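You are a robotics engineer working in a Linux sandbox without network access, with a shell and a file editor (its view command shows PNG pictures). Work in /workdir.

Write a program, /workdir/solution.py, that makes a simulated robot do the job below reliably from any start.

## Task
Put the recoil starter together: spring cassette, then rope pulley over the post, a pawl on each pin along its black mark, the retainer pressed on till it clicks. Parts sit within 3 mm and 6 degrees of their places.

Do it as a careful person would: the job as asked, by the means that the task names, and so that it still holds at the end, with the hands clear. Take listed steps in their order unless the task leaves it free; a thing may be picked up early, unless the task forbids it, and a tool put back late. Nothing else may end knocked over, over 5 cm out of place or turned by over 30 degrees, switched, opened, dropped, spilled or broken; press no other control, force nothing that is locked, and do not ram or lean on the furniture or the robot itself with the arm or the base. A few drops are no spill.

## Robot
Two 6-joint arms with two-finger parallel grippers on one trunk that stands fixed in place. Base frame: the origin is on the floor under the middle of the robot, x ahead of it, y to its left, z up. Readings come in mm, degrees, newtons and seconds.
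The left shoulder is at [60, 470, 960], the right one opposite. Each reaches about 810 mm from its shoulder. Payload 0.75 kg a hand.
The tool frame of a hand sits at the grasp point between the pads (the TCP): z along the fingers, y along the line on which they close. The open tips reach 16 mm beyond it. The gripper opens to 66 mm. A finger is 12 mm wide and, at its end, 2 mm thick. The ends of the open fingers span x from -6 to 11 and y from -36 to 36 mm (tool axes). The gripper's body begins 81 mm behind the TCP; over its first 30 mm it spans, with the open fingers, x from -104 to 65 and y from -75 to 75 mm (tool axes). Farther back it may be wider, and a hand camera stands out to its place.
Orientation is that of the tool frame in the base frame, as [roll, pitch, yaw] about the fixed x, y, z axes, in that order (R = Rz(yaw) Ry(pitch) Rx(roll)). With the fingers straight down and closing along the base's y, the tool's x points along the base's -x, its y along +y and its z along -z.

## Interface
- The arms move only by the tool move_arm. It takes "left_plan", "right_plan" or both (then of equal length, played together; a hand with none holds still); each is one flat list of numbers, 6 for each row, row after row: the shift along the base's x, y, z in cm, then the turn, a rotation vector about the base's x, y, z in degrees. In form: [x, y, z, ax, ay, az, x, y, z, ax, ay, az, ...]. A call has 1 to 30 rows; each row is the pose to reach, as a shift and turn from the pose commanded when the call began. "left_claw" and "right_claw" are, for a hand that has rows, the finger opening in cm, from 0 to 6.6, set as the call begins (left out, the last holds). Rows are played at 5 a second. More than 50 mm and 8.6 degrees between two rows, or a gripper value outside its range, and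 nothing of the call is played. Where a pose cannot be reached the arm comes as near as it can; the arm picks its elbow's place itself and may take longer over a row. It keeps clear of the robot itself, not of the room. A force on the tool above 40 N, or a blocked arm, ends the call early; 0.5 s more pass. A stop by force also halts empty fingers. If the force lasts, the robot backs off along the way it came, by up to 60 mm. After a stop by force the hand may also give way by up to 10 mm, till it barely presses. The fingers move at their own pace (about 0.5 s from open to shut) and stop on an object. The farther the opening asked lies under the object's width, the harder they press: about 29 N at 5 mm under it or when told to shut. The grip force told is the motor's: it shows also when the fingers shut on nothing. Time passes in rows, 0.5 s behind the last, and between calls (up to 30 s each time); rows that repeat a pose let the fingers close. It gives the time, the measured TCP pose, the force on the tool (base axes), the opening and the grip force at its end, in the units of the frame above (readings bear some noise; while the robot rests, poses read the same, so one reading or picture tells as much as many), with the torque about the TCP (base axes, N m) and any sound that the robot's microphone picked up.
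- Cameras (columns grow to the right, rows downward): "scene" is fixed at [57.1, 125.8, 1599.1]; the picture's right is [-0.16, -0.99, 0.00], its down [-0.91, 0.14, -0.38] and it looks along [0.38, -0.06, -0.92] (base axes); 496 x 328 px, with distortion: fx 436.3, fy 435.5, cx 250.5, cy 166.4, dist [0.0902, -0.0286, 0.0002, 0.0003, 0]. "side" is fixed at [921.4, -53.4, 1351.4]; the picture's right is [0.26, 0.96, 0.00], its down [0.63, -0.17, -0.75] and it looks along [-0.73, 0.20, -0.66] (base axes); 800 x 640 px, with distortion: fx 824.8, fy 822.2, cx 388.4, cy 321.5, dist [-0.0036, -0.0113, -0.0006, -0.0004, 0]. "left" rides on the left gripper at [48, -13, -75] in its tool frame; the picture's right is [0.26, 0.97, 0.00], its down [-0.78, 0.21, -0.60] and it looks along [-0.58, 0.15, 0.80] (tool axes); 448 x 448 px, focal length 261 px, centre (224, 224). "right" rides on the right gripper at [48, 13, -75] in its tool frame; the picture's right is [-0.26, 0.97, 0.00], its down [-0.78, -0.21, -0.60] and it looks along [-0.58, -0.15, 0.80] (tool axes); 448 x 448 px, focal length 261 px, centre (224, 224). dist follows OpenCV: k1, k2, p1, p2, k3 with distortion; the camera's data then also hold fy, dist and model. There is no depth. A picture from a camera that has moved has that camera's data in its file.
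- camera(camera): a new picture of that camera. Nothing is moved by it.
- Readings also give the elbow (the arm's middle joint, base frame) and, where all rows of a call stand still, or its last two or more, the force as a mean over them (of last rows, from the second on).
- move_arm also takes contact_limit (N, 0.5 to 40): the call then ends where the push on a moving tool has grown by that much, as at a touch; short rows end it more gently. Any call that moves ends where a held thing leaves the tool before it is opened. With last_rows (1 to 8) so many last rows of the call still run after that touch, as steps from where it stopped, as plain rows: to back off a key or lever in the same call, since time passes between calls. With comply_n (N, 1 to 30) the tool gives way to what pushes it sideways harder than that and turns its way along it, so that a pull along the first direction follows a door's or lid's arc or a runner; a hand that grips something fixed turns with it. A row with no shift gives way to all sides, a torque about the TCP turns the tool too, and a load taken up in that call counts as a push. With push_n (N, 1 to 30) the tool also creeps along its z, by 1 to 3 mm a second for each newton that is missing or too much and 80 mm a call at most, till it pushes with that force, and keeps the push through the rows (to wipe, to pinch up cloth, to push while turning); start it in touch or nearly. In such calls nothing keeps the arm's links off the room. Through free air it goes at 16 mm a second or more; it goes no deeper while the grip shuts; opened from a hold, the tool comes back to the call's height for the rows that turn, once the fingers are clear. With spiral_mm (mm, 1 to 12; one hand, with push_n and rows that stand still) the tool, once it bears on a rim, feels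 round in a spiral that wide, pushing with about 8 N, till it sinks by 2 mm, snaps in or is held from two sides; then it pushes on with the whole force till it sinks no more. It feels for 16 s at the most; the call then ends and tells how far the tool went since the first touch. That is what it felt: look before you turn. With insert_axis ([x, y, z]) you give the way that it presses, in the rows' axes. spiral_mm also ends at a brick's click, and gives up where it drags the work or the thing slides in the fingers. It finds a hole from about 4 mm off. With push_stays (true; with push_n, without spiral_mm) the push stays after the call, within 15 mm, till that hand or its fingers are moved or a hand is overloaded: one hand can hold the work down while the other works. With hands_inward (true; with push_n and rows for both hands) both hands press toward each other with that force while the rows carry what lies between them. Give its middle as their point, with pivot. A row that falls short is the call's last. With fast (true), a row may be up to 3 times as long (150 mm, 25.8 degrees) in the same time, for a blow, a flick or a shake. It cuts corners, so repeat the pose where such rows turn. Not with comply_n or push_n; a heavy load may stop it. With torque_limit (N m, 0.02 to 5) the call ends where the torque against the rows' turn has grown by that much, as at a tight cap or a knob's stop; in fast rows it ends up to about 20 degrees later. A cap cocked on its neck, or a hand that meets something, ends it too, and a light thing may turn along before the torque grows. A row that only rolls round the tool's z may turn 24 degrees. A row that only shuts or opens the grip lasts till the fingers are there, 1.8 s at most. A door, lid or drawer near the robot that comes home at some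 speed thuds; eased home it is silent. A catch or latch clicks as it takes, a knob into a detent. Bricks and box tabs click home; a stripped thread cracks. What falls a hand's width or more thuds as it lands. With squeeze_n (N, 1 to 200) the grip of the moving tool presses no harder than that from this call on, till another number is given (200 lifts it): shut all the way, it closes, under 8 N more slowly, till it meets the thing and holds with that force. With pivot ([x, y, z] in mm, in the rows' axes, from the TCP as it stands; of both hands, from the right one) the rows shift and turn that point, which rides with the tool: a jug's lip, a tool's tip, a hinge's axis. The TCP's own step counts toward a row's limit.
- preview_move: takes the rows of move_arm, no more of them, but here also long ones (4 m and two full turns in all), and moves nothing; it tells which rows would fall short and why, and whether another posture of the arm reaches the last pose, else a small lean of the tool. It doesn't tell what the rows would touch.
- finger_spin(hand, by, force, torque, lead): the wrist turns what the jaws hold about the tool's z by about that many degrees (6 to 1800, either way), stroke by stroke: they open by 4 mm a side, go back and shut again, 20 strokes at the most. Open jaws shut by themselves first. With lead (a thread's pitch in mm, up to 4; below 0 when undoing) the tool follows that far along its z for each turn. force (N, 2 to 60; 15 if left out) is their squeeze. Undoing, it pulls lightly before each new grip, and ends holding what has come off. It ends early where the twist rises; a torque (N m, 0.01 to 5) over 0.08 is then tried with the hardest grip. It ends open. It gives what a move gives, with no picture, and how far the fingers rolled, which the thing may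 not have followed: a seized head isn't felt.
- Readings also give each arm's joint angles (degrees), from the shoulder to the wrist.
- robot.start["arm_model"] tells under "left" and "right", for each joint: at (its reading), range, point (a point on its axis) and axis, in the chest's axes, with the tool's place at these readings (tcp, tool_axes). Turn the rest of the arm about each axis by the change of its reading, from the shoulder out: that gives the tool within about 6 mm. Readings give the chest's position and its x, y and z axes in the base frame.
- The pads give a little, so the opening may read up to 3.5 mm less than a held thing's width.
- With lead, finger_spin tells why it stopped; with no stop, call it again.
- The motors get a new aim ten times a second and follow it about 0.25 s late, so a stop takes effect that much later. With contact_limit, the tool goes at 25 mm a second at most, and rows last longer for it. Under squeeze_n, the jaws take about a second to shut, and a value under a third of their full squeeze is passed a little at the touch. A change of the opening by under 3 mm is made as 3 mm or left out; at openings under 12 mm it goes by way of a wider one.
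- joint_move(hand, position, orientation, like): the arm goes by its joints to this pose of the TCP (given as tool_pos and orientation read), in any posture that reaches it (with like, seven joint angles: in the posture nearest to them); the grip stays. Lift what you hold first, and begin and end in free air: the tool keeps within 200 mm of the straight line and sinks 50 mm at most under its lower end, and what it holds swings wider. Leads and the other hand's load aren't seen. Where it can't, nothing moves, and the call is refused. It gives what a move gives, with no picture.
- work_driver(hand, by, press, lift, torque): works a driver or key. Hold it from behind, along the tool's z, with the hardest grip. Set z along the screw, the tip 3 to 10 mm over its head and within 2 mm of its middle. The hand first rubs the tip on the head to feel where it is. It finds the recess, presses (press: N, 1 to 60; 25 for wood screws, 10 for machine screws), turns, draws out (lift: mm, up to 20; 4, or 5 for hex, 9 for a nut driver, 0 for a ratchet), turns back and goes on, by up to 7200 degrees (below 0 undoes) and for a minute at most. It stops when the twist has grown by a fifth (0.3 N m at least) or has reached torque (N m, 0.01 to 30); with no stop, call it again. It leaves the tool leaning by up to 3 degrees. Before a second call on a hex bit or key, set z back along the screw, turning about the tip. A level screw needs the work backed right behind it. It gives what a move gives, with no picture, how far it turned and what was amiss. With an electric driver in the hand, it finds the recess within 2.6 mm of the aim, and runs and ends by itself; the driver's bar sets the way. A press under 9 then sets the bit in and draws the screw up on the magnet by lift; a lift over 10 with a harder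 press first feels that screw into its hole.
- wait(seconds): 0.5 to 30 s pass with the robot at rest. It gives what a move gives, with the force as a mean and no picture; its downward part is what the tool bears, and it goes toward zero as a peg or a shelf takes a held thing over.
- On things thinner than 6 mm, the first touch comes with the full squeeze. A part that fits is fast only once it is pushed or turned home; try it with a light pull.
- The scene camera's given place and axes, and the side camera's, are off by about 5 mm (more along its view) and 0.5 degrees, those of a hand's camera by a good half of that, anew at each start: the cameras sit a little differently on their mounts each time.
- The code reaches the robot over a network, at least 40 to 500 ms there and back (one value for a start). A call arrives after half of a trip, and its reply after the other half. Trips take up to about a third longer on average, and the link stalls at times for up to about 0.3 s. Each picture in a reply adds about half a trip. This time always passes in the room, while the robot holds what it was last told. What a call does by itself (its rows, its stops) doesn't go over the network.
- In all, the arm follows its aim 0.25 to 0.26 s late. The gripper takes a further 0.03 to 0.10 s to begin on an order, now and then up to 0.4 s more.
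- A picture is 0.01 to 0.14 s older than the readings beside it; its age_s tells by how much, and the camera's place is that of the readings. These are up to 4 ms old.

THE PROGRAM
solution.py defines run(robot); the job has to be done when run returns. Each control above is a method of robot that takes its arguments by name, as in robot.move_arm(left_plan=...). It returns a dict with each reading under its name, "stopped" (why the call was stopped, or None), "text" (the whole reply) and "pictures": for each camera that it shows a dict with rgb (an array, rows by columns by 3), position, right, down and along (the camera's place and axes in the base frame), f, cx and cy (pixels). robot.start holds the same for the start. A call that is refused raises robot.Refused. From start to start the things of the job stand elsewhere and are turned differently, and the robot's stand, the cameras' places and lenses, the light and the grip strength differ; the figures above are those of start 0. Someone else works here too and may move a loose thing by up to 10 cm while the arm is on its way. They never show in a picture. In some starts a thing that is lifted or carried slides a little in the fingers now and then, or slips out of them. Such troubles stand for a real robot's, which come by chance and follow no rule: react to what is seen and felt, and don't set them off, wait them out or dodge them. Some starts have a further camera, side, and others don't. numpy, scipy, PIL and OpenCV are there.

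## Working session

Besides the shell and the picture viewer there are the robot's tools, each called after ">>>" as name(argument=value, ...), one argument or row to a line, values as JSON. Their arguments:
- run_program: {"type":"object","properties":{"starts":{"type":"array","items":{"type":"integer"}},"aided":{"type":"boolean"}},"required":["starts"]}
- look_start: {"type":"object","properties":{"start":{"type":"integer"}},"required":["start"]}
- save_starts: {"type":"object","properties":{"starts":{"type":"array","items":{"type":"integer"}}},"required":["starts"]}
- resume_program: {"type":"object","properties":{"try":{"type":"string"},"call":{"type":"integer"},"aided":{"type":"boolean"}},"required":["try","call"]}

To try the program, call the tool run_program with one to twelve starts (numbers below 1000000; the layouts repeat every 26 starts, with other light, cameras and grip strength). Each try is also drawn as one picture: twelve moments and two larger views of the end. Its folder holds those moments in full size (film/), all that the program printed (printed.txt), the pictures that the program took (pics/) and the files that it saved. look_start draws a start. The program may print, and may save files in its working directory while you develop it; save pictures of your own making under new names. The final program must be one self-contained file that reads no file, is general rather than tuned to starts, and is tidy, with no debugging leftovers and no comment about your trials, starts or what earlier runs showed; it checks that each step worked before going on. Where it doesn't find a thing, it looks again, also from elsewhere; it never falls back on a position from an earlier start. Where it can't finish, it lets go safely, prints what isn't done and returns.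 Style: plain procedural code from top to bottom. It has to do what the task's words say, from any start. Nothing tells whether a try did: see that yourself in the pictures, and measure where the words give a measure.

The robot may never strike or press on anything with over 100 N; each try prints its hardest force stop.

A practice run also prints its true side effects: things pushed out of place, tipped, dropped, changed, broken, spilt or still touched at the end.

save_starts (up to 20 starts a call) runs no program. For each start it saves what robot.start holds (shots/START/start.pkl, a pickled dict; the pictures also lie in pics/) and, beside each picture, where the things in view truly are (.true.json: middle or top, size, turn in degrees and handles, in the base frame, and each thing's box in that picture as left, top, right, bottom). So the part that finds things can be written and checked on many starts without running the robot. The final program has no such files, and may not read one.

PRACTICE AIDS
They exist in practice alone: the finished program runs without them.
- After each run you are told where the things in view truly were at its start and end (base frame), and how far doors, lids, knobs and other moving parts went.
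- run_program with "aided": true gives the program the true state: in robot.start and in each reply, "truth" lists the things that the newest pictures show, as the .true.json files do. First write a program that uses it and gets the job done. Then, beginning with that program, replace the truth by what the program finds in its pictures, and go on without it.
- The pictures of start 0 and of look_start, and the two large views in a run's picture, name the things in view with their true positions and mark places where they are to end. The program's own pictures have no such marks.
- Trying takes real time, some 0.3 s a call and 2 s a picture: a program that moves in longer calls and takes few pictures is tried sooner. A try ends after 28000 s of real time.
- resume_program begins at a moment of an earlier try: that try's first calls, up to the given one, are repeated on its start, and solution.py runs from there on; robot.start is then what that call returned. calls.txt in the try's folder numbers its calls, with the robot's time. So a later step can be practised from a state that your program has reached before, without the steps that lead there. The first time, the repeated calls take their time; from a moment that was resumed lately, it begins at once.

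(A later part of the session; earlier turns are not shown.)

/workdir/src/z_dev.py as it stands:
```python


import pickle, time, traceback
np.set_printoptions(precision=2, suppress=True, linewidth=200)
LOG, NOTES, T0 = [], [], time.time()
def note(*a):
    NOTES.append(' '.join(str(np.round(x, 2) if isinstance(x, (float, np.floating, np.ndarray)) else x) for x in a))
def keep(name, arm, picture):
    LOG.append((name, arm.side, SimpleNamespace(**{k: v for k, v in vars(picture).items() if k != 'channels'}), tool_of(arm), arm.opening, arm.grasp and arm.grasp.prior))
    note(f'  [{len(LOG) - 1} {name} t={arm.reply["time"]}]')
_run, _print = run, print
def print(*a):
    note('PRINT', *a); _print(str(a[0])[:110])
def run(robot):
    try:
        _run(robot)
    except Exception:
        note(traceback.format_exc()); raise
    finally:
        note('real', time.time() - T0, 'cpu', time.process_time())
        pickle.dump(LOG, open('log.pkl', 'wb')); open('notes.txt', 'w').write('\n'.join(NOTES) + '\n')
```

```bash
cd /workdir && ls src runs && wc -l src/*.py && cat src/build.sh && cat src/a_geo.py src/b_move.py
```

```text
runs:
003_start0
004_start10
005_start10
006_start10
007_start11
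008_start9
009_start9
010_start26
010_start27
010_start28
010_start29
010_start30
010_start31
010_start32
010_start33
010_start34
010_start35
010_start36
010_start37
011_start35
011_start38
011_start39
011_start40
011_start41
011_start42
011_start43
011_start44
011_start45
011_start46
011_start47
011_start48
012_start9
013_start9
014_start9

src:
a_geo.py
b_move.py
build.sh
c_see.py
d_find.py
e_plan.py
f_look.py
g_job.py
x_exp1.py
x_exp2.py
x_exp3.py
z_dev.py
  115 src/a_geo.py
  136 src/b_move.py
  282 src/c_see.py
  121 src/d_find.py
  113 src/e_plan.py
  254 src/f_look.py
  381 src/g_job.py
  108 src/x_exp1.py
   17 src/x_exp2.py
   15 src/x_exp3.py
   21 src/z_dev.py
 1563 total
#!/bin/bash
cd /workdir/src
if [ "$1" = final ]; then cat a_geo.py b_move.py c_see.py d_find.py e_plan.py f_look.py g_job.py | grep -vE '^\s*(note|keep)\(' > ../solution.py
else cat a_geo.py b_move.py c_see.py d_find.py e_plan.py f_look.py g_job.py z_dev.py > ../solution.py; fi
python -m pyflakes ../solution.py 2>/dev/null; python -c "import ast;ast.parse(open('../solution.py').read())"; wc -l ../solution.py
"""Assemble a recoil starter: spring cassette, rope pulley, two pawls, retainer.

Poses are 4x4 matrices in the base frame, lengths are in mm, angles in degrees.
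A part's frame stands on its underside, on the axis of its hole.
"""
from itertools import product
from types import SimpleNamespace

import cv2
import numpy as np
from numpy.linalg import inv, norm
from scipy.optimize import least_squares
from scipy.spatial.transform import Rotation

# ------------------------------------------------------------------ the robot

SHOULDER = {"left": np.array([60.0, 470, 960]), "right": np.array([60.0, -470, 960])}
UPPER_ARM, FOREARM, HAND = (59.55, 0, 300), 300.0, 199.7
WRIST_REACH = 598.0
JOINT_LOW = np.array([-165, -95, 27, -70, 18, -165])
JOINT_HIGH = np.array([165, 66, 165, 70, 120, 165])
FRICTION = np.array([0.30, 0.70, 0.35, 0.05, 0.00, 0.10])   # a moving joint trails by this
FINGERTIP = np.array([3.3, 0, 16.3])                        # between the tips, tool frame
WIDE_OPEN = 66.0


class Failure(Exception):
    """A step has not worked."""


# ------------------------------------------------------------------ geometry

def pose(xyz=(0, 0, 0), yaw=0.0, pitch=0.0):
    """A shift, then a turn about z, then a turn about the new y."""
    a, b = np.radians(yaw), np.radians(pitch)
    ca, sa, cb, sb = np.cos(a), np.sin(a), np.cos(b), np.sin(b)
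    return np.array([[ca * cb, -sa, ca * sb, xyz[0]],
                     [sa * cb, ca, sa * sb, xyz[1]],
                     [-sb, 0, cb, xyz[2]],
                     [0, 0, 0, 1]])


def rigid(rotation, position):
    result = np.eye(4)
    result[:3, :3], result[:3, 3] = rotation, position
    return result


def from_vector(vector):
    """The pose of six numbers: a shift and a rotation vector."""
    return rigid(Rotation.from_rotvec(vector[3:], degrees=True).as_matrix(), vector[:3])


def to_vector(frame):
    return np.r_[frame[:3, 3], Rotation.from_matrix(frame[:3, :3]).as_rotvec(degrees=True)]


def carry_points(frame, points):
    return np.asarray(points) @ frame[:3, :3].T + frame[:3, 3]


def raised(frame, height):
    return pose((0, 0, height)) @ frame


def wrap(angle):
    return (angle + 180) % 360 - 180


def bearing(vector):
    return np.degrees(np.arctan2(vector[1], vector[0]))


def heading(angle):
    return np.stack([np.cos(np.radians(angle)), np.sin(np.radians(angle))], -1)


def yaw_of(frame):
    return bearing(frame[:, 0])


def lean_of(frame):
    return np.degrees(np.arccos(np.clip(frame[2, 2], -1, 1)))


def level(frame, height=0.0):
    """The frame set upright, turned about the point of its axis at this height."""
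    return pose(carry_points(frame, (0, 0, height)) - (0, 0, height), yaw_of(frame))


def apart(first, second):
    """Distance of two frames, seen from above."""
    return norm(first[:2, 3] - second[:2, 3])


def forward(side, q):
    """Tool pose for waist, shoulder, elbow, forearm roll, wrist pitch and wrist roll."""
    return (pose(SHOULDER[side], q[0], q[1]) @ pose(UPPER_ARM, 0, q[2])
            @ pose((0, 0, FOREARM), q[3], q[4]) @ pose((0, 0, HAND), q[5]))


def backward(side, tool):
    """Joint angles for a tool pose; beyond reach the elbow comes out straight."""
    wrist = tool[:3, 3] - HAND * tool[:3, 2] - SHOULDER[side]
    upper, crank = norm(UPPER_ARM), np.arctan2(UPPER_ARM[0], UPPER_ARM[2])
    cosine = (wrist @ wrist - upper ** 2 - FOREARM ** 2) / (2 * upper * FOREARM)
    bend = np.arccos(np.clip(cosine, -1, 1))
    lift = (np.arctan2(norm(wrist[:2]), wrist[2]) - crank
            - np.arctan2(FOREARM * np.sin(bend), upper + FOREARM * np.cos(bend)))
    waist, shoulder, elbow = bearing(wrist), np.degrees(lift), np.degrees(bend + crank)
    rest = pose(yaw=waist, pitch=shoulder + elbow)[:3, :3].T @ tool[:3, :3]
    return np.array([waist, shoulder, elbow, bearing(rest[:, 2]), lean_of(rest),
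                     bearing((-rest[2, 0], rest[2, 1]))])


# ------------------------------------------------------------------ moving an arm

def new_arm(robot, side):
    """An arm's state. offsets: true minus read joint angles; sag: commanded minus read."""
    arm = SimpleNamespace(robot=robot, side=side, offsets=np.zeros(6), sag=np.zeros(6),
                          calibrated=False, bench=BENCH_HEIGHT, parked=False, grasp=None)
    take_reading(arm, robot.start)
    arm.command = forward(side, arm.joints)
    arm.mount = arm.given_mount = inv(arm.command) @ prepare(robot.start["pictures"][side]).camera
    return arm


def take_reading(arm, reply):
    turn = Rotation.from_euler("xyz", reply[arm.side + "_orientation"], degrees=True)
    arm.joints = backward(arm.side, rigid(turn.as_matrix(), reply[arm.side + "_tool_pos"]))
    arm.opening = reply[arm.side + "_gripper_width"]
    arm.reply = reply


def tool_of(arm):
    """Where the tool truly is."""
    return forward(arm.side, arm.joints + arm.offsets)


def joints_for(arm, tool):
    """What the joints read when the tool truly has this pose."""
    return backward(arm.side, tool) - arm.offsets


def send(arm, commands, **options):
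    """Play commanded poses, in calls of at most 30 rows."""
    for first in range(0, len(commands), 30):
        rows, batch = [], commands[first:first + 30]
        for command in batch:
            turn = Rotation.from_matrix(command[:3, :3] @ arm.command[:3, :3].T)
            rows += [*(command[:3, 3] - arm.command[:3, 3]) / 10, *turn.as_rotvec(degrees=True)]
        reply = arm.robot.move_arm(**{arm.side + "_plan": [float(v) for v in rows]}, **options)
        take_reading(arm, reply)
        arm.command = batch[-1]
        if reply["stopped"]:
            arm.command = forward(arm.side, arm.joints)
            raise Failure(f"the {arm.side} arm was stopped: {reply['stopped']}")


def follow(arm, path, free=True):
    """Run through joint angles, leading each joint by its friction and its sag."""
    start = last = arm.joints
    way, commands = np.zeros(6), [arm.command]
    for q in path:
        moving = np.abs(q - last) > 0.04
        way, last = np.where(moving, np.sign(q - last), way), np.where(moving, q, last)
        command = forward(arm.side, q + arm.sag + way * FRICTION)
        change = to_vector(inv(commands[-1]) @ command)
        rows = int(max(norm(change[:3]) / 45, norm(change[3:]) / 8)) + 1
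        commands += [commands[-1] @ from_vector(change * (k + 1) / rows) for k in range(rows)]
    send(arm, commands[1:])
    if free:
        trail = backward(arm.side, arm.command) - arm.joints
        arm.sag += (way != 0) * (trail - way * FRICTION - arm.sag) * (1, 1, 1, 0.4, 0.4, 0.4)


def line(side, start, goal, step=30.0):
    """Tool poses from start to goal. The wrist goes straight and the hand turns the way
    that its roll joint allows; the steps are short at both ends."""
    ends = []
    for tool in (start, goal):
        wrist = tool[:3, 3] - HAND * tool[:3, 2]
        angles = Rotation.from_matrix(tool[:3, :3] * [-1, 1, -1]).as_euler("ZYX", degrees=True)
        waist = bearing(wrist - SHOULDER[side])
        ends.append(np.r_[wrist[:2], tool[2, 3], waist + wrap(angles[0] - waist), angles[1:]])
    change = ends[1] - ends[0]
    count = int(1.5 * max(norm(change[:3]), 5 * norm(change[3:])) / step) + 2
    shares = (1 - np.cos(np.pi * np.arange(1, count + 1) / count)) / 2
    states = ends[0] + np.outer(shares, change)
    turns = Rotation.from_euler("ZYX", states[:, 3:], degrees=True).as_matrix() * [-1, 1, -1]
    return [rigid(turn, (*(state[:2] + HAND * turn[:2, 2]), state[2]))
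            for state, turn in zip(states, turns)]


def move(arm, *goals, step=30.0, free=True):
    """Go through true tool poses in straight lines."""
    stops = [tool_of(arm), *goals]
    tools = [tool for a, b in zip(stops, stops[1:]) for tool in line(arm.side, a, b, step)]
    follow(arm, [joints_for(arm, tool) for tool in tools], free)


def set_opening(arm, opening, **options):
    send(arm, [arm.command] * 3, **{arm.side + "_claw": float(opening) / 10}, **options)


def miss(arm, q, goal, point):
    """By how much a point of the tool and the tool's turn miss the goal at these joints."""
    tool = forward(arm.side, q + arm.offsets)
    turn = Rotation.from_matrix(goal[:3, :3] @ tool[:3, :3].T).as_rotvec(degrees=True)
    return np.r_[carry_points(goal, point) - carry_points(tool, point), turn]


def settle(arm, goal, point=FINGERTIP, across=1.0, upright=1.5, rounds=12):
    """Bring a point of the tool to its goal, within the given errors across and upright.
    Joints move in jerks, so each round uses only those that are worth moving."""
    scale = np.array([across, across, upright, 1.2, 1.2, 1.5])
    for _ in range(rounds):
        error = miss(arm, arm.joints, goal, point) / scale
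        if norm(error[:2]) < 1 and np.abs(error[2:]).max() < 1:
            return True
        effect = np.array([error - miss(arm, arm.joints + unit, goal, point) / scale
                           for unit in np.eye(6)]).T
        options = []
        for used in map(np.array, product((False, True), repeat=6)):
            if used.any():
                change = np.zeros(6)
                change[used] = np.linalg.lstsq(effect[:, used], error, rcond=None)[0]
                scatter = effect * used * [0.1, 0.1, 0.1, 0.05, 0.05, 0.05]
                options.append((norm(error - effect @ change) ** 2 + norm(scatter) ** 2, change))
        follow(arm, [arm.joints + min(options, key=lambda option: option[0])[1]])
    return False


def lower(arm, goal, point, beyond, press):
    """Let a point of the tool straight down, until it is so far beyond its goal, or stays behind
    its command by press. Gives the height at which it is left over the goal."""
    start = tool_of(arm)
    top = height = wanted = -miss(arm, arm.joints, goal, point)[2]
    while height > 0.6 - beyond and wanted > height - press:
        step = np.clip(height + beyond, 1, 3)
        follow(arm, [joints_for(arm, raised(start, wanted - top - step * k / 3)) for k in (1, 2, 3)], free=False)
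        wanted, height = wanted - step, -miss(arm, arm.joints, goal, point)[2]
        note('    z', wanted, -miss(arm, arm.joints, goal, point)[:3], arm.reply[arm.side + '_force'])
    return height


def relax(arm):
    """Stop pressing, and stay."""
    send(arm, [forward(arm.side, arm.joints + arm.sag)] * 2)
```

```bash
cd /workdir && cat src/c_see.py src/d_find.py
```

```text
# ------------------------------------------------------------------ the parts

BENCH_HEIGHT = 702.0        # first guess; each arm measures it
PIN_RADIUS, MARK_ANGLE = 17.0, 101.9
PAWL_HEAD, PAWL_TIP, PAWL_LENGTH = 6.1, 2.55, 19.0
PINS = [pose(yaw=turn) @ pose((PIN_RADIUS, 0, 23), MARK_ANGLE) for turn in (0, 180)]

# upright cylinders that make up each thing: x, y, radius, bottom, top
BODY = {
    "housing": [(0, 0, 66, 0, 23), (0, 72, 34, 0, 28), (0, 0, 7, 0, 55)],
    "post": [(0, 0, 7, 37, 46), (0, 0, 4.5, 46, 55)],
    "cassette": [(0, 0, 27.5, 0, 10)],
    "pulley": [(0, 0, 39, 0, 13.3), (0, 0, 26.6, 13, 23), (17, 0, 2.5, 23, 32), (-17, 0, 2.5, 23, 32)],
    "pawl": [(0, 0, 6.2, 0, 9), (7, 0, 5, 0, 9), (13, 0, 3.9, 0, 9), (19, 0, 2.7, 0, 9)],
    "retainer": [(0, 0, 21, 0, 3), (0, 0, 11, 3, 14)],
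}

# An edge is a row of: point, tangent, outward direction, colour channel, sign of the
# channel's step outward (0: either), and the side of the thing on which it shows.
LIGHT, RED, WARM = 0, 1, 2
ANY, NEAR, FAR = 0, 1, -1


def outline(points, outward, z, channel, sign, side=ANY):
    ones = np.ones(len(points))
    return np.c_[points, z * ones, -outward[:, 1], outward[:, 0], 0 * ones, outward, 0 * ones,
                 np.outer(ones, (channel, sign, side))]


def ring(radius, count):
    outward = heading((np.arange(count) + 0.5) * 360 / count)
    return radius * outward, outward


def teardrop(head, tip, length, frame=np.eye(4)):
    flank = np.degrees(np.arccos((head - tip) / length))
    shares = (np.arange(12) + 0.5) / 12
    angles = np.r_[flank + shares * (360 - 2 * flank), flank * np.linspace(-0.85, 0.85, 7),
                   [flank] * 12, [-flank] * 12]
    along = np.r_[np.zeros(12), np.ones(7), shares, shares][:, None]
    points = along * (length, 0) + (head + (tip - head) * along) * heading(angles)
    return points @ frame[:2, :2].T + frame[:2, 3], heading(angles) @ frame[:2, :2].T


def vents():
    along = np.array([39.4, 42.7, 46, 39.4, 42.7, 46, 36.1, 49.35])
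    outward = np.array([(0, 1)] * 3 + [(0, -1)] * 3 + [(-1, 0), (1, 0)])
    points = np.c_[along, 1.53 * outward[:, 1]]
    turns = [pose(yaw=angle)[:2, :2].T for angle in range(0, 360, 15)]
    return np.vstack([points @ t for t in turns]), np.vstack([outward @ t for t in turns])


def flanks(radius, heights, eye, channel):
    """The outlines of a dark upright cylinder as seen from the eye."""
    spread = np.degrees(np.arccos(min(1, radius / norm(eye[:2]))))
    return np.array([(*radius * out, z, 0, 0, 1, *out, 0, channel, 1, ANY)
                     for out in heading(bearing(eye) + np.array([spread, -spread])) for z in heights])


EDGES = {
    "housing": np.vstack([
        outline(*ring(55.7, 72), 22, RED, -1, FAR), outline(*ring(55.7, 72), 22, LIGHT, 0, NEAR),
        outline(*ring(52.1, 72), 22, LIGHT, 1, FAR), outline(*ring(52.1, 72), 22, LIGHT, 0, NEAR),
        outline(*vents(), 4, RED, 1), outline(*ring(3.3, 12), 55, LIGHT, 0)]),
    "cassette": np.vstack([
        outline(*ring(27.4, 72), 10.2, LIGHT, 0, FAR), outline(*ring(27.5, 72), 0, LIGHT, 0, NEAR),
        outline(*ring(7.6, 32), 10.2, LIGHT, 1)]),
    "pulley": np.vstack([
        outline(*ring(38.9, 60), 13.3, LIGHT, 0), outline(*ring(26.6, 48), 23, LIGHT, -1),
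        outline(*ring(7.6, 20), 23, LIGHT, 1),
        *[outline(*teardrop(6.6, 3.0, 18.9, pin), 23, LIGHT, 1) for pin in PINS]]),
    "pawl": np.vstack([
        outline(*teardrop(PAWL_HEAD, PAWL_TIP, PAWL_LENGTH), 9, WARM, -1, FAR),
        outline(*teardrop(PAWL_HEAD, PAWL_TIP, PAWL_LENGTH), 9, LIGHT, 0, NEAR),
        outline(*teardrop(PAWL_HEAD, PAWL_TIP, PAWL_LENGTH), 0, WARM, -1, NEAR),
        outline(*ring(2.93, 16), 9, LIGHT, 1)]),
    "retainer": np.vstack([
        outline(*ring(20.9, 56), 2.9, WARM, -1, FAR), outline(*ring(20.9, 56), 2.9, LIGHT, 0, NEAR),
        outline(*ring(20.9, 56), 0, WARM, -1, NEAR), outline(*ring(10.95, 32), 14, LIGHT, 0),
        outline(*ring(10.95, 32), 2.9, LIGHT, 1, NEAR), outline(*ring(4.95, 20), 14, LIGHT, 1)]),
}

EDGES["coils"] = np.vstack([EDGES["cassette"], *[
    outline(*ring(11.35 + 1.991 * coil + 0.43 * sign, 16 + coil), 10.2, LIGHT, sign)
    for coil in range(8) for sign in (1, -1)]])

# edges of the left hand's open fingers in the tool frame: from, to, outward, samples
FINGER_LINES = [
    ((10.09, -33.4, 14.47), (20.04, -40, -20.22), (1, 0, 0), 14),
    ((6.32, -32.83, 16.3), (0.38, -32.76, 16.3), (0, 1, 0), 6),
    ((-1.67, -33, 13.72), (-6.17, -33, -40.1), (-1, 0, 0), 14),
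    ((8.67, 35.3, 16.49), (17.72, 40, -16.47), (1, 0, 0), 14),
    ((6.08, 32.66, 16.3), (0.32, 32.65, 16.3), (0, -1, 0), 6),
    ((-2.4, 33, 11.77), (-11.28, 33, -30.85), (-1, 0, 0), 14)]
EDGES["left"] = np.array([(*point, *np.subtract(b, a) / norm(np.subtract(b, a)), *out, LIGHT, 1, ANY)
                          for a, b, out, count in FINGER_LINES for point in np.linspace(a, b, count)])
EDGES["right"] = EDGES["left"] * [1, -1, 1, 1, -1, 1, 1, -1, 1, 1, 1, 1]
FINGER = np.array([(-1.9, 0, 16.4), (8.4, 0, 16.4), (8.4, 2, 16.4), (-23, 5.6, -50), (29, 11, -50),
                   (18, 30, -50), (-23, 30, -50)])


def visible_edges(kind, eye):
    """The edges of a thing that it does not hide itself from an eye in its own frame."""
    edges = EDGES[kind]
    if kind == "housing":
        edges = np.vstack([edges, flanks(7, np.linspace(7, 42, 12), eye, RED)])
    elif kind == "retainer":
        edges = np.vstack([edges, flanks(10.95, np.linspace(5, 12, 5), eye, LIGHT)])
    flat, z, sight = edges[:, :2], edges[:, 2:3], eye - edges[:, :3]
    facing = (sight * edges[:, 6:9]).sum(1) / norm(sight, axis=1)
    shown = np.choose(edges[:, 11].astype(int) + 1, [facing < -0.03, True, facing > 0.15])
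    slope = sight[:, :2] / sight[:, 2:]
    if kind == "housing":
        shown &= (z[:, 0] > 21) | (norm(flat + slope * (22 - z), axis=1) < 51)
    for x, y, radius, bottom, top in {"housing": BODY["housing"][2:], "pulley": BODY["pulley"][1:],
                                      "retainer": BODY["retainer"][1:]}.get(kind, []):
        offset = flat - (x, y)
        rise = -(offset * slope).sum(1, keepdims=True) / ((slope ** 2).sum(1, keepdims=True) + 1e-9)
        rise = np.clip(rise, np.maximum(bottom - z, 0), np.maximum(top - z, 0))
        shown &= ~((z[:, 0] < top - 1) & (norm(offset, axis=1) > radius + 0.7)
                   & (norm(offset + slope * rise, axis=1) < radius + 0.7))
    return edges[shown]


# ------------------------------------------------------------------ measuring in pictures

def prepare(raw):
    """A picture with its camera's pose, its colour channels and a mask of hidden pixels."""
    u, _, vt = np.linalg.svd(np.c_[raw["right"], raw["down"], raw["along"]])
    red, green, blue = cv2.split((raw["rgb"].astype(np.float32) / 255) ** 2.2)
    return SimpleNamespace(
        rgb=raw["rgb"], camera=rigid(u @ vt, raw["position"]), hidden=np.zeros(red.shape, np.uint8),
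        focal=np.array([raw["f"], raw.get("fy", raw["f"])]), dist=raw.get("dist", (0, 0)),
        centre=np.array([raw["cx"], raw["cy"]]) - 0.5,
        channels=[(red + green + blue) / 3, red - (green + blue) / 2, red - 2 * blue])


def project(picture, frame, points):
    """The pixels of points that are given in a frame."""
    seen = carry_points(inv(picture.camera) @ frame, points)
    flat = seen[..., :2] / np.maximum(seen[..., 2:], 1)
    square = np.minimum((flat ** 2).sum(-1, keepdims=True), 2)
    return flat * (1 + picture.dist[0] * square + picture.dist[1] * square ** 2) * picture.focal + picture.centre


def hide_hull(mask, pixels):
    hull = cv2.convexHull(np.round(pixels).astype(np.int32))
    cv2.fillConvexPoly(mask, hull, 1)
    cv2.polylines(mask, [hull], True, 1, 5)


def behind(picture, *things):
    """A copy of the picture in which what these things cover counts as hidden."""
    copy = SimpleNamespace(**{**vars(picture), "hidden": picture.hidden.copy()})
    for kind, frame in things:
        for x, y, radius, bottom, top in BODY[kind]:
            points = [(*point, z) for point in ring(radius, 24)[0] + (x, y) for z in (bottom, top)]
            hide_hull(copy.hidden, project(picture, frame, points))
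    return copy


def hand_picture(arm):
    """A new picture of an arm's camera, with the fingers hidden."""
    picture = prepare(arm.robot.camera(camera=arm.side)["pictures"][arm.side])
    tool = tool_of(arm)
    picture.camera = tool @ arm.mount
    for way in (1, -1):
        finger = (FINGER + (0, arm.opening / 2 + (1.2 if arm.grasp else 0), 0)) * (1, way, 1)
        hide_hull(picture.hidden, project(picture, tool, finger))
    return picture


def edges_in_view(picture, kind, frame):
    """A thing's edges that can be seen, with their pixels and outward normals in the picture."""
    edges = visible_edges(kind, (inv(frame) @ picture.camera)[:3, 3])
    pixels, ahead, outside = (project(picture, frame, edges[:, :3] + step)
                              for step in (0, 0.01 * edges[:, 3:6], 0.01 * edges[:, 6:9]))
    normals = (ahead - pixels)[:, ::-1] * (-1, 1)
    normals /= norm(normals, axis=1, keepdims=True) + 1e-12
    normals[(normals * (outside - pixels)).sum(1) < 0] *= -1
    keep = ((pixels > 4) & (pixels < np.array(picture.hidden.shape[::-1]) - 5)).all(1)
    columns, rows = np.round(pixels[keep]).astype(int).T
    keep[keep] = picture.hidden[rows, columns] == 0
    return edges[keep], pixels[keep], normals[keep]


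def seek_edges(picture, edges, pixels, normals, reach):
    """For each edge, how far along its normal the picture shows it, and how clearly."""
    steps, index = np.arange(-reach - 1, reach + 1.01, 0.5), np.arange(len(edges))
    samples = 0
    for aside in (-0.7, 0, 0.7):
        grid = (pixels + aside * normals[:, ::-1] * (-1, 1))[:, None] + normals[:, None] * steps[:, None]
        samples += np.stack([cv2.remap(channel, grid.astype(np.float32), None, cv2.INTER_CUBIC)
                             for channel in picture.channels]) / 3
    profile = samples[edges[:, 9].astype(int), index]
    slope = (profile[:, 2:] - profile[:, :-2]) / (samples[LIGHT].mean(1, keepdims=True) + 0.01)
    slope = np.where(edges[:, 10:11] == 0, np.abs(slope), slope * edges[:, 10:11])
    middle = slope[:, 1:-1]
    merit = ((middle >= slope[:, 2:]) & (middle > slope[:, :-2])) * np.sqrt(np.maximum(middle, 0))
    best = (merit * np.exp(-0.5 * (steps[2:-2] / reach) ** 2)).argmax(1)
    before, peak, after = (slope[index, best + k] for k in range(3))
    found = merit.max(1) > 0
    offsets = steps[best + 2] + 0.25 * (before - after) / np.minimum(before - 2 * peak + after, -1e-9)
    return np.where(found, offsets, 0), np.where(found, peak, 0)


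def fit(picture, kind, guess, doubt, reaches=(5, 3, 2, 2, 1.5, 1.5), start=None):
    """Draw a thing's pose onto its edges in the picture. doubt tells how far each of the six
    numbers of the guess may be off. Gives the pose and its quality: the share of edges that
    agree, less if the pose has strayed beyond belief."""
    frame = guess if start is None else start
    for reach in reaches:
        edges, pixels, normals = edges_in_view(picture, kind, frame)
        if len(edges) < 20:
            return guess, 0.0
        offsets, strength = seek_edges(picture, edges, pixels, normals, reach)
        shift = np.stack([((project(picture, frame, edges[:, :3] + 0.01 * axis) - pixels) * normals).sum(1)
                          for axis in np.eye(3)], 1) / 0.01
        effect = np.c_[shift, np.radians(np.cross(edges[:, :3], shift))]
        pull, strayed = (0.4 * reach / np.array(doubt)) ** 2, to_vector(inv(guess) @ frame)
        trust, change = np.clip(strength / 0.15, 0, 1) * (strength > 0.03), np.zeros(6)
        for power in (1, 1, 1, 2, 2, 2):
            weights = trust / (1 + ((offsets - effect @ change) / (reach / 4)) ** 2) ** power
            change = np.linalg.solve(effect.T * weights @ effect + np.diag(pull),
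                                     effect.T * weights @ offsets - pull * strayed)
        frame = frame @ from_vector(change)
    excess = max(0, norm(to_vector(inv(guess) @ frame) / doubt) - 2.5)
    return frame, np.mean((np.abs(offsets - effect @ change) < 0.7) & (trust > 0)) - 0.15 * excess


def search(picture, kind, guess, span, yaws=(0,)):
    """Slide and turn a thing in its plane; gives the pose at which its edges match best."""
    light = cv2.GaussianBlur(picture.channels[LIGHT], (0, 0), 4) + 0.01
    slopes = np.stack([np.dstack(np.gradient(cv2.GaussianBlur(channel, (0, 0), 1.6))[::-1])
                       for channel in picture.channels]) / light[..., None]
    slopes *= (picture.hidden == 0)[..., None] / np.sqrt((slopes ** 2).sum(-1, keepdims=True) + 0.0016)
    steps = np.linspace(-span, span, 2 * int(span / 1.2) + 1)
    shifts = np.array([(x, y, 0) for x in steps for y in steps])
    best, found = -np.inf, guess
    for yaw in yaws:
        frame = guess @ pose(yaw=yaw)
        edges, _, normals = edges_in_view(picture, kind, frame)
        if len(edges):
            pixels = np.round(project(picture, frame, edges[:, :3] + shifts[:, None])).astype(int)
            pixels = pixels.clip(0, np.array(light.shape[::-1]) - 1)
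            match = (slopes[edges[:, 9].astype(int), pixels[..., 1], pixels[..., 0]] * normals).sum(-1)
            scores = np.where(edges[:, 10] == 0, np.abs(match) / 2, match * edges[:, 10]).sum(1) / (len(edges) + 20)
            if scores.max() > best:
                best, found = scores.max(), frame @ pose(shifts[scores.argmax()])
    return found


def best_fit(fits):
    return max(fits, key=lambda found: found[1])


def close_fit(picture, kind, guess, doubt):
    """Fit a thing near a good guess. From close by, the cassette's coils help its faint outline."""
    found = fit(picture, kind, guess, doubt)
    if kind != "cassette" or norm(picture.camera[:3, 3] - guess[:3, 3]) > 205:
        return found
    return best_fit([fit(picture, "coils", guess, doubt, (2, 1.5, 1.5, 1.5), start @ pose((x, y, 0)))
                     for start in (guess, found[0]) for x, y in ((0, 0), (1, 0), (-1, 0), (0, 1), (0, -1))])


def wide_fit(picture, kind, guess, span, doubt, yaws=(0,)):
    """Search for a thing round a rough guess, then fit it."""
    return close_fit(picture, kind, search(picture, kind, guess, span, yaws), doubt)


def find_mount(arm, pictures):
    """The camera's true place on the hand, from the edges of the open fingers. These are dark
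    and stay put, so they stand out in the lightest pixels of several pictures."""
    lightest = SimpleNamespace(**vars(pictures[0]))
    lightest.camera, lightest.hidden = arm.given_mount, 0 * lightest.hidden
    lightest.channels = [np.max([picture.channels[LIGHT] for picture in pictures], 0)]
    fingers, quality = best_fit([fit(lightest, arm.side, pose(shift), (4, 4, 4, 0.3, 0.3, 0.3), (10, 6, 4, 2, 1.5))
                                 for shift in product((0, -5, 5), repeat=3)])
    note('mount', quality, to_vector(fingers))
    return inv(fingers) @ arm.given_mount, quality


# ------------------------------------------------------------------ finding things

CELL = 2.0
GRID = np.stack(np.meshgrid(np.arange(160, 820, CELL), np.arange(-440, 560, CELL), indexing="ij"), -1)


def within(spot, radius):
    return norm(GRID - spot, axis=2) < radius


def plan_view(picture, height):
    """What lies at a height over the bench, as seen from above: its lightness, its redness and
    its blueness, each against the usual value, and the share of it that the picture shows."""
    points = np.dstack([GRID, np.full(GRID.shape[:2], BENCH_HEIGHT + height)])
    pixels = project(picture, np.eye(4), points).astype(np.float32)
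    sight = points - picture.camera[:3, 3]
    shown = cv2.remap(1 - picture.hidden, pixels, None, cv2.INTER_NEAREST) > 0
    shown &= (sight @ picture.camera[:3, 2] > 40) & (-sight[..., 2] > 0.35 * norm(sight, axis=2))
    blur = 0.9 * picture.focal[0] / (picture.camera[2, 3] - BENCH_HEIGHT)
    colours = np.log(cv2.GaussianBlur(picture.rgb.astype(np.float32), (0, 0), blur) + 4)
    red, green, blue = cv2.split(cv2.remap(colours, pixels, None, cv2.INTER_LINEAR))
    layers = [(red + green + blue) / 3, red - green, blue - green]
    if shown.any():
        layers = [layer - np.median(layer[shown]) for layer in layers]
    return [layer * shown for layer in layers] + [shown.astype(np.float32)]


def stencil(radius):
    steps = CELL * np.arange(-(radius // CELL), radius // CELL + 1)
    return np.stack(np.meshgrid(steps, steps, indexing="ij"), -1)


def ring_mean(layer, inner, outer):
    distance = norm(stencil(outer), axis=2)
    kernel = (distance >= inner) & (distance <= outer)
    return cv2.filter2D(layer, -1, kernel / kernel.sum())


def ramp(layer, low, high):
    return np.clip((layer - low) / (high - low), 0, 1)


def stands_out(layer, inner, outer, gap):
    """By how much a ring or disc exceeds its surroundings, even their higher parts."""
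    around = [ring_mean(value, outer + gap, outer + gap + 8) for value in (layer, layer ** 2)]
    return ring_mean(layer, inner, outer) - around[0] - 0.7 * np.sqrt(np.maximum(around[1] - around[0] ** 2, 0))


def red_paint(view):
    return ramp(view[1] + view[2].clip(max=0), 0.1, 0.35)


def black_paint(view):
    return ramp(-view[0], 0.1, 0.5) * (1 - red_paint(view))


def likeness(picture, kind):
    """How much each spot of the bench looks like a kind of thing; about 1 for a clear one."""
    light, red, blue, shown = view = plan_view(picture, {"housing": 14, "pulley": 23}.get(kind, 7))
    if kind == "housing":
        paint = red_paint(view) + 0.3 * (1 - shown)
        return (ring_mean(paint, 47, 58) - ring_mean(paint, 70, 82)) / 0.75
    if kind == "retainer":
        return stands_out(ramp(-blue - red.clip(min=0), 0, 0.4), 8, 18, 8) / 0.7
    if kind == "pawl":
        return stands_out(ramp(np.minimum(1.5 * red, -blue), 0, 0.5), 0, 6, 11) / 0.6
    if kind == "cassette":
        steel = stands_out((blue - red).clip(-0.05, 0.2), 9, 24, 8) / 0.1
        return np.minimum(steel, 1) * (0.4 + 0.6 * ramp(ring_mean(light, 11, 20) - ring_mean(light, 0, 5), -0.05, 0.2))
    spots, light = stencil(26), light.clip(-1, 0.5)
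    inside = norm(spots, axis=2) <= 26
    spread = np.sqrt(np.maximum(ring_mean(light ** 2, 0, 26) - ring_mean(light, 0, 26) ** 2, 0) + 0.02)
    best = 0
    for yaw in range(0, 180, 15):
        marks = [(0, 0, 7.6)] + [(*(pose(yaw=yaw) @ pin @ (x, 0, 0, 1))[:2], radius)
                                 for pin in PINS for x, _, radius, _, _ in BODY["pawl"]]
        white = np.min([norm(spots - (x, y), axis=2) > radius for x, y, radius in marks], 0)
        kernel = inside * (white - white[inside].mean()) / white[inside].std() / inside.sum()
        best = np.maximum(best, cv2.filter2D(light, -1, kernel))
    return best / spread / 0.7


def clutter_likeness(picture):
    """Evidence for and against the bottle, the funnel and a carton at each spot."""
    foot, middle, shoulder, cap = (plan_view(picture, height) for height in (6, 72, 135, 194))
    disc = (norm(stencil(30), axis=2) <= 30).astype(np.uint8)

    def solid(view):
        return cv2.morphologyEx(red_paint(view), cv2.MORPH_CLOSE, disc)

    def brown(view):
        return ramp(view[1] - view[2], 0, 0.25) * (1 - red_paint(view))

    def vote(colour, view, radius):
        return ring_mean((2 * colour(view) - 1) * view[3], 0, radius)

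    return {"bottle": (sum(vote(solid, view, 34) for view in (foot, middle, shoulder)) + vote(black_paint, cap, 16)) / 4,
            "funnel": vote(red_paint, foot, 44) - 2 * ring_mean(solid(foot), 52, 62),
            "carton": (vote(brown, foot, 52) + vote(brown, middle, 52)) / 2}


def handle_yaw(picture, spot):
    """The housing's yaw, from the black starter handle at its side."""
    view = plan_view(picture, 18)
    black = black_paint(view) * ramp(-view[0], 0.3, 1)
    outward = norm(GRID - spot, axis=2)
    near = (outward > 66) & (outward < 90)
    ways = (GRID - spot)[near] / outward[near, None]
    return max(range(0, 360, 5), key=lambda yaw: black[near][ways @ heading(yaw + 90) > 0.93].sum())


def peaks(scores, spacing, least, count=4):
    """The best spots of a map, in their order, as pairs of score and place."""
    scores, found = scores.copy(), []
    while len(found) < count and scores.max() > least:
        spot = GRID.reshape(-1, 2)[scores.argmax()]
        found.append((scores.max(), spot))
        scores[within(spot, spacing)] = 0
    return found
```

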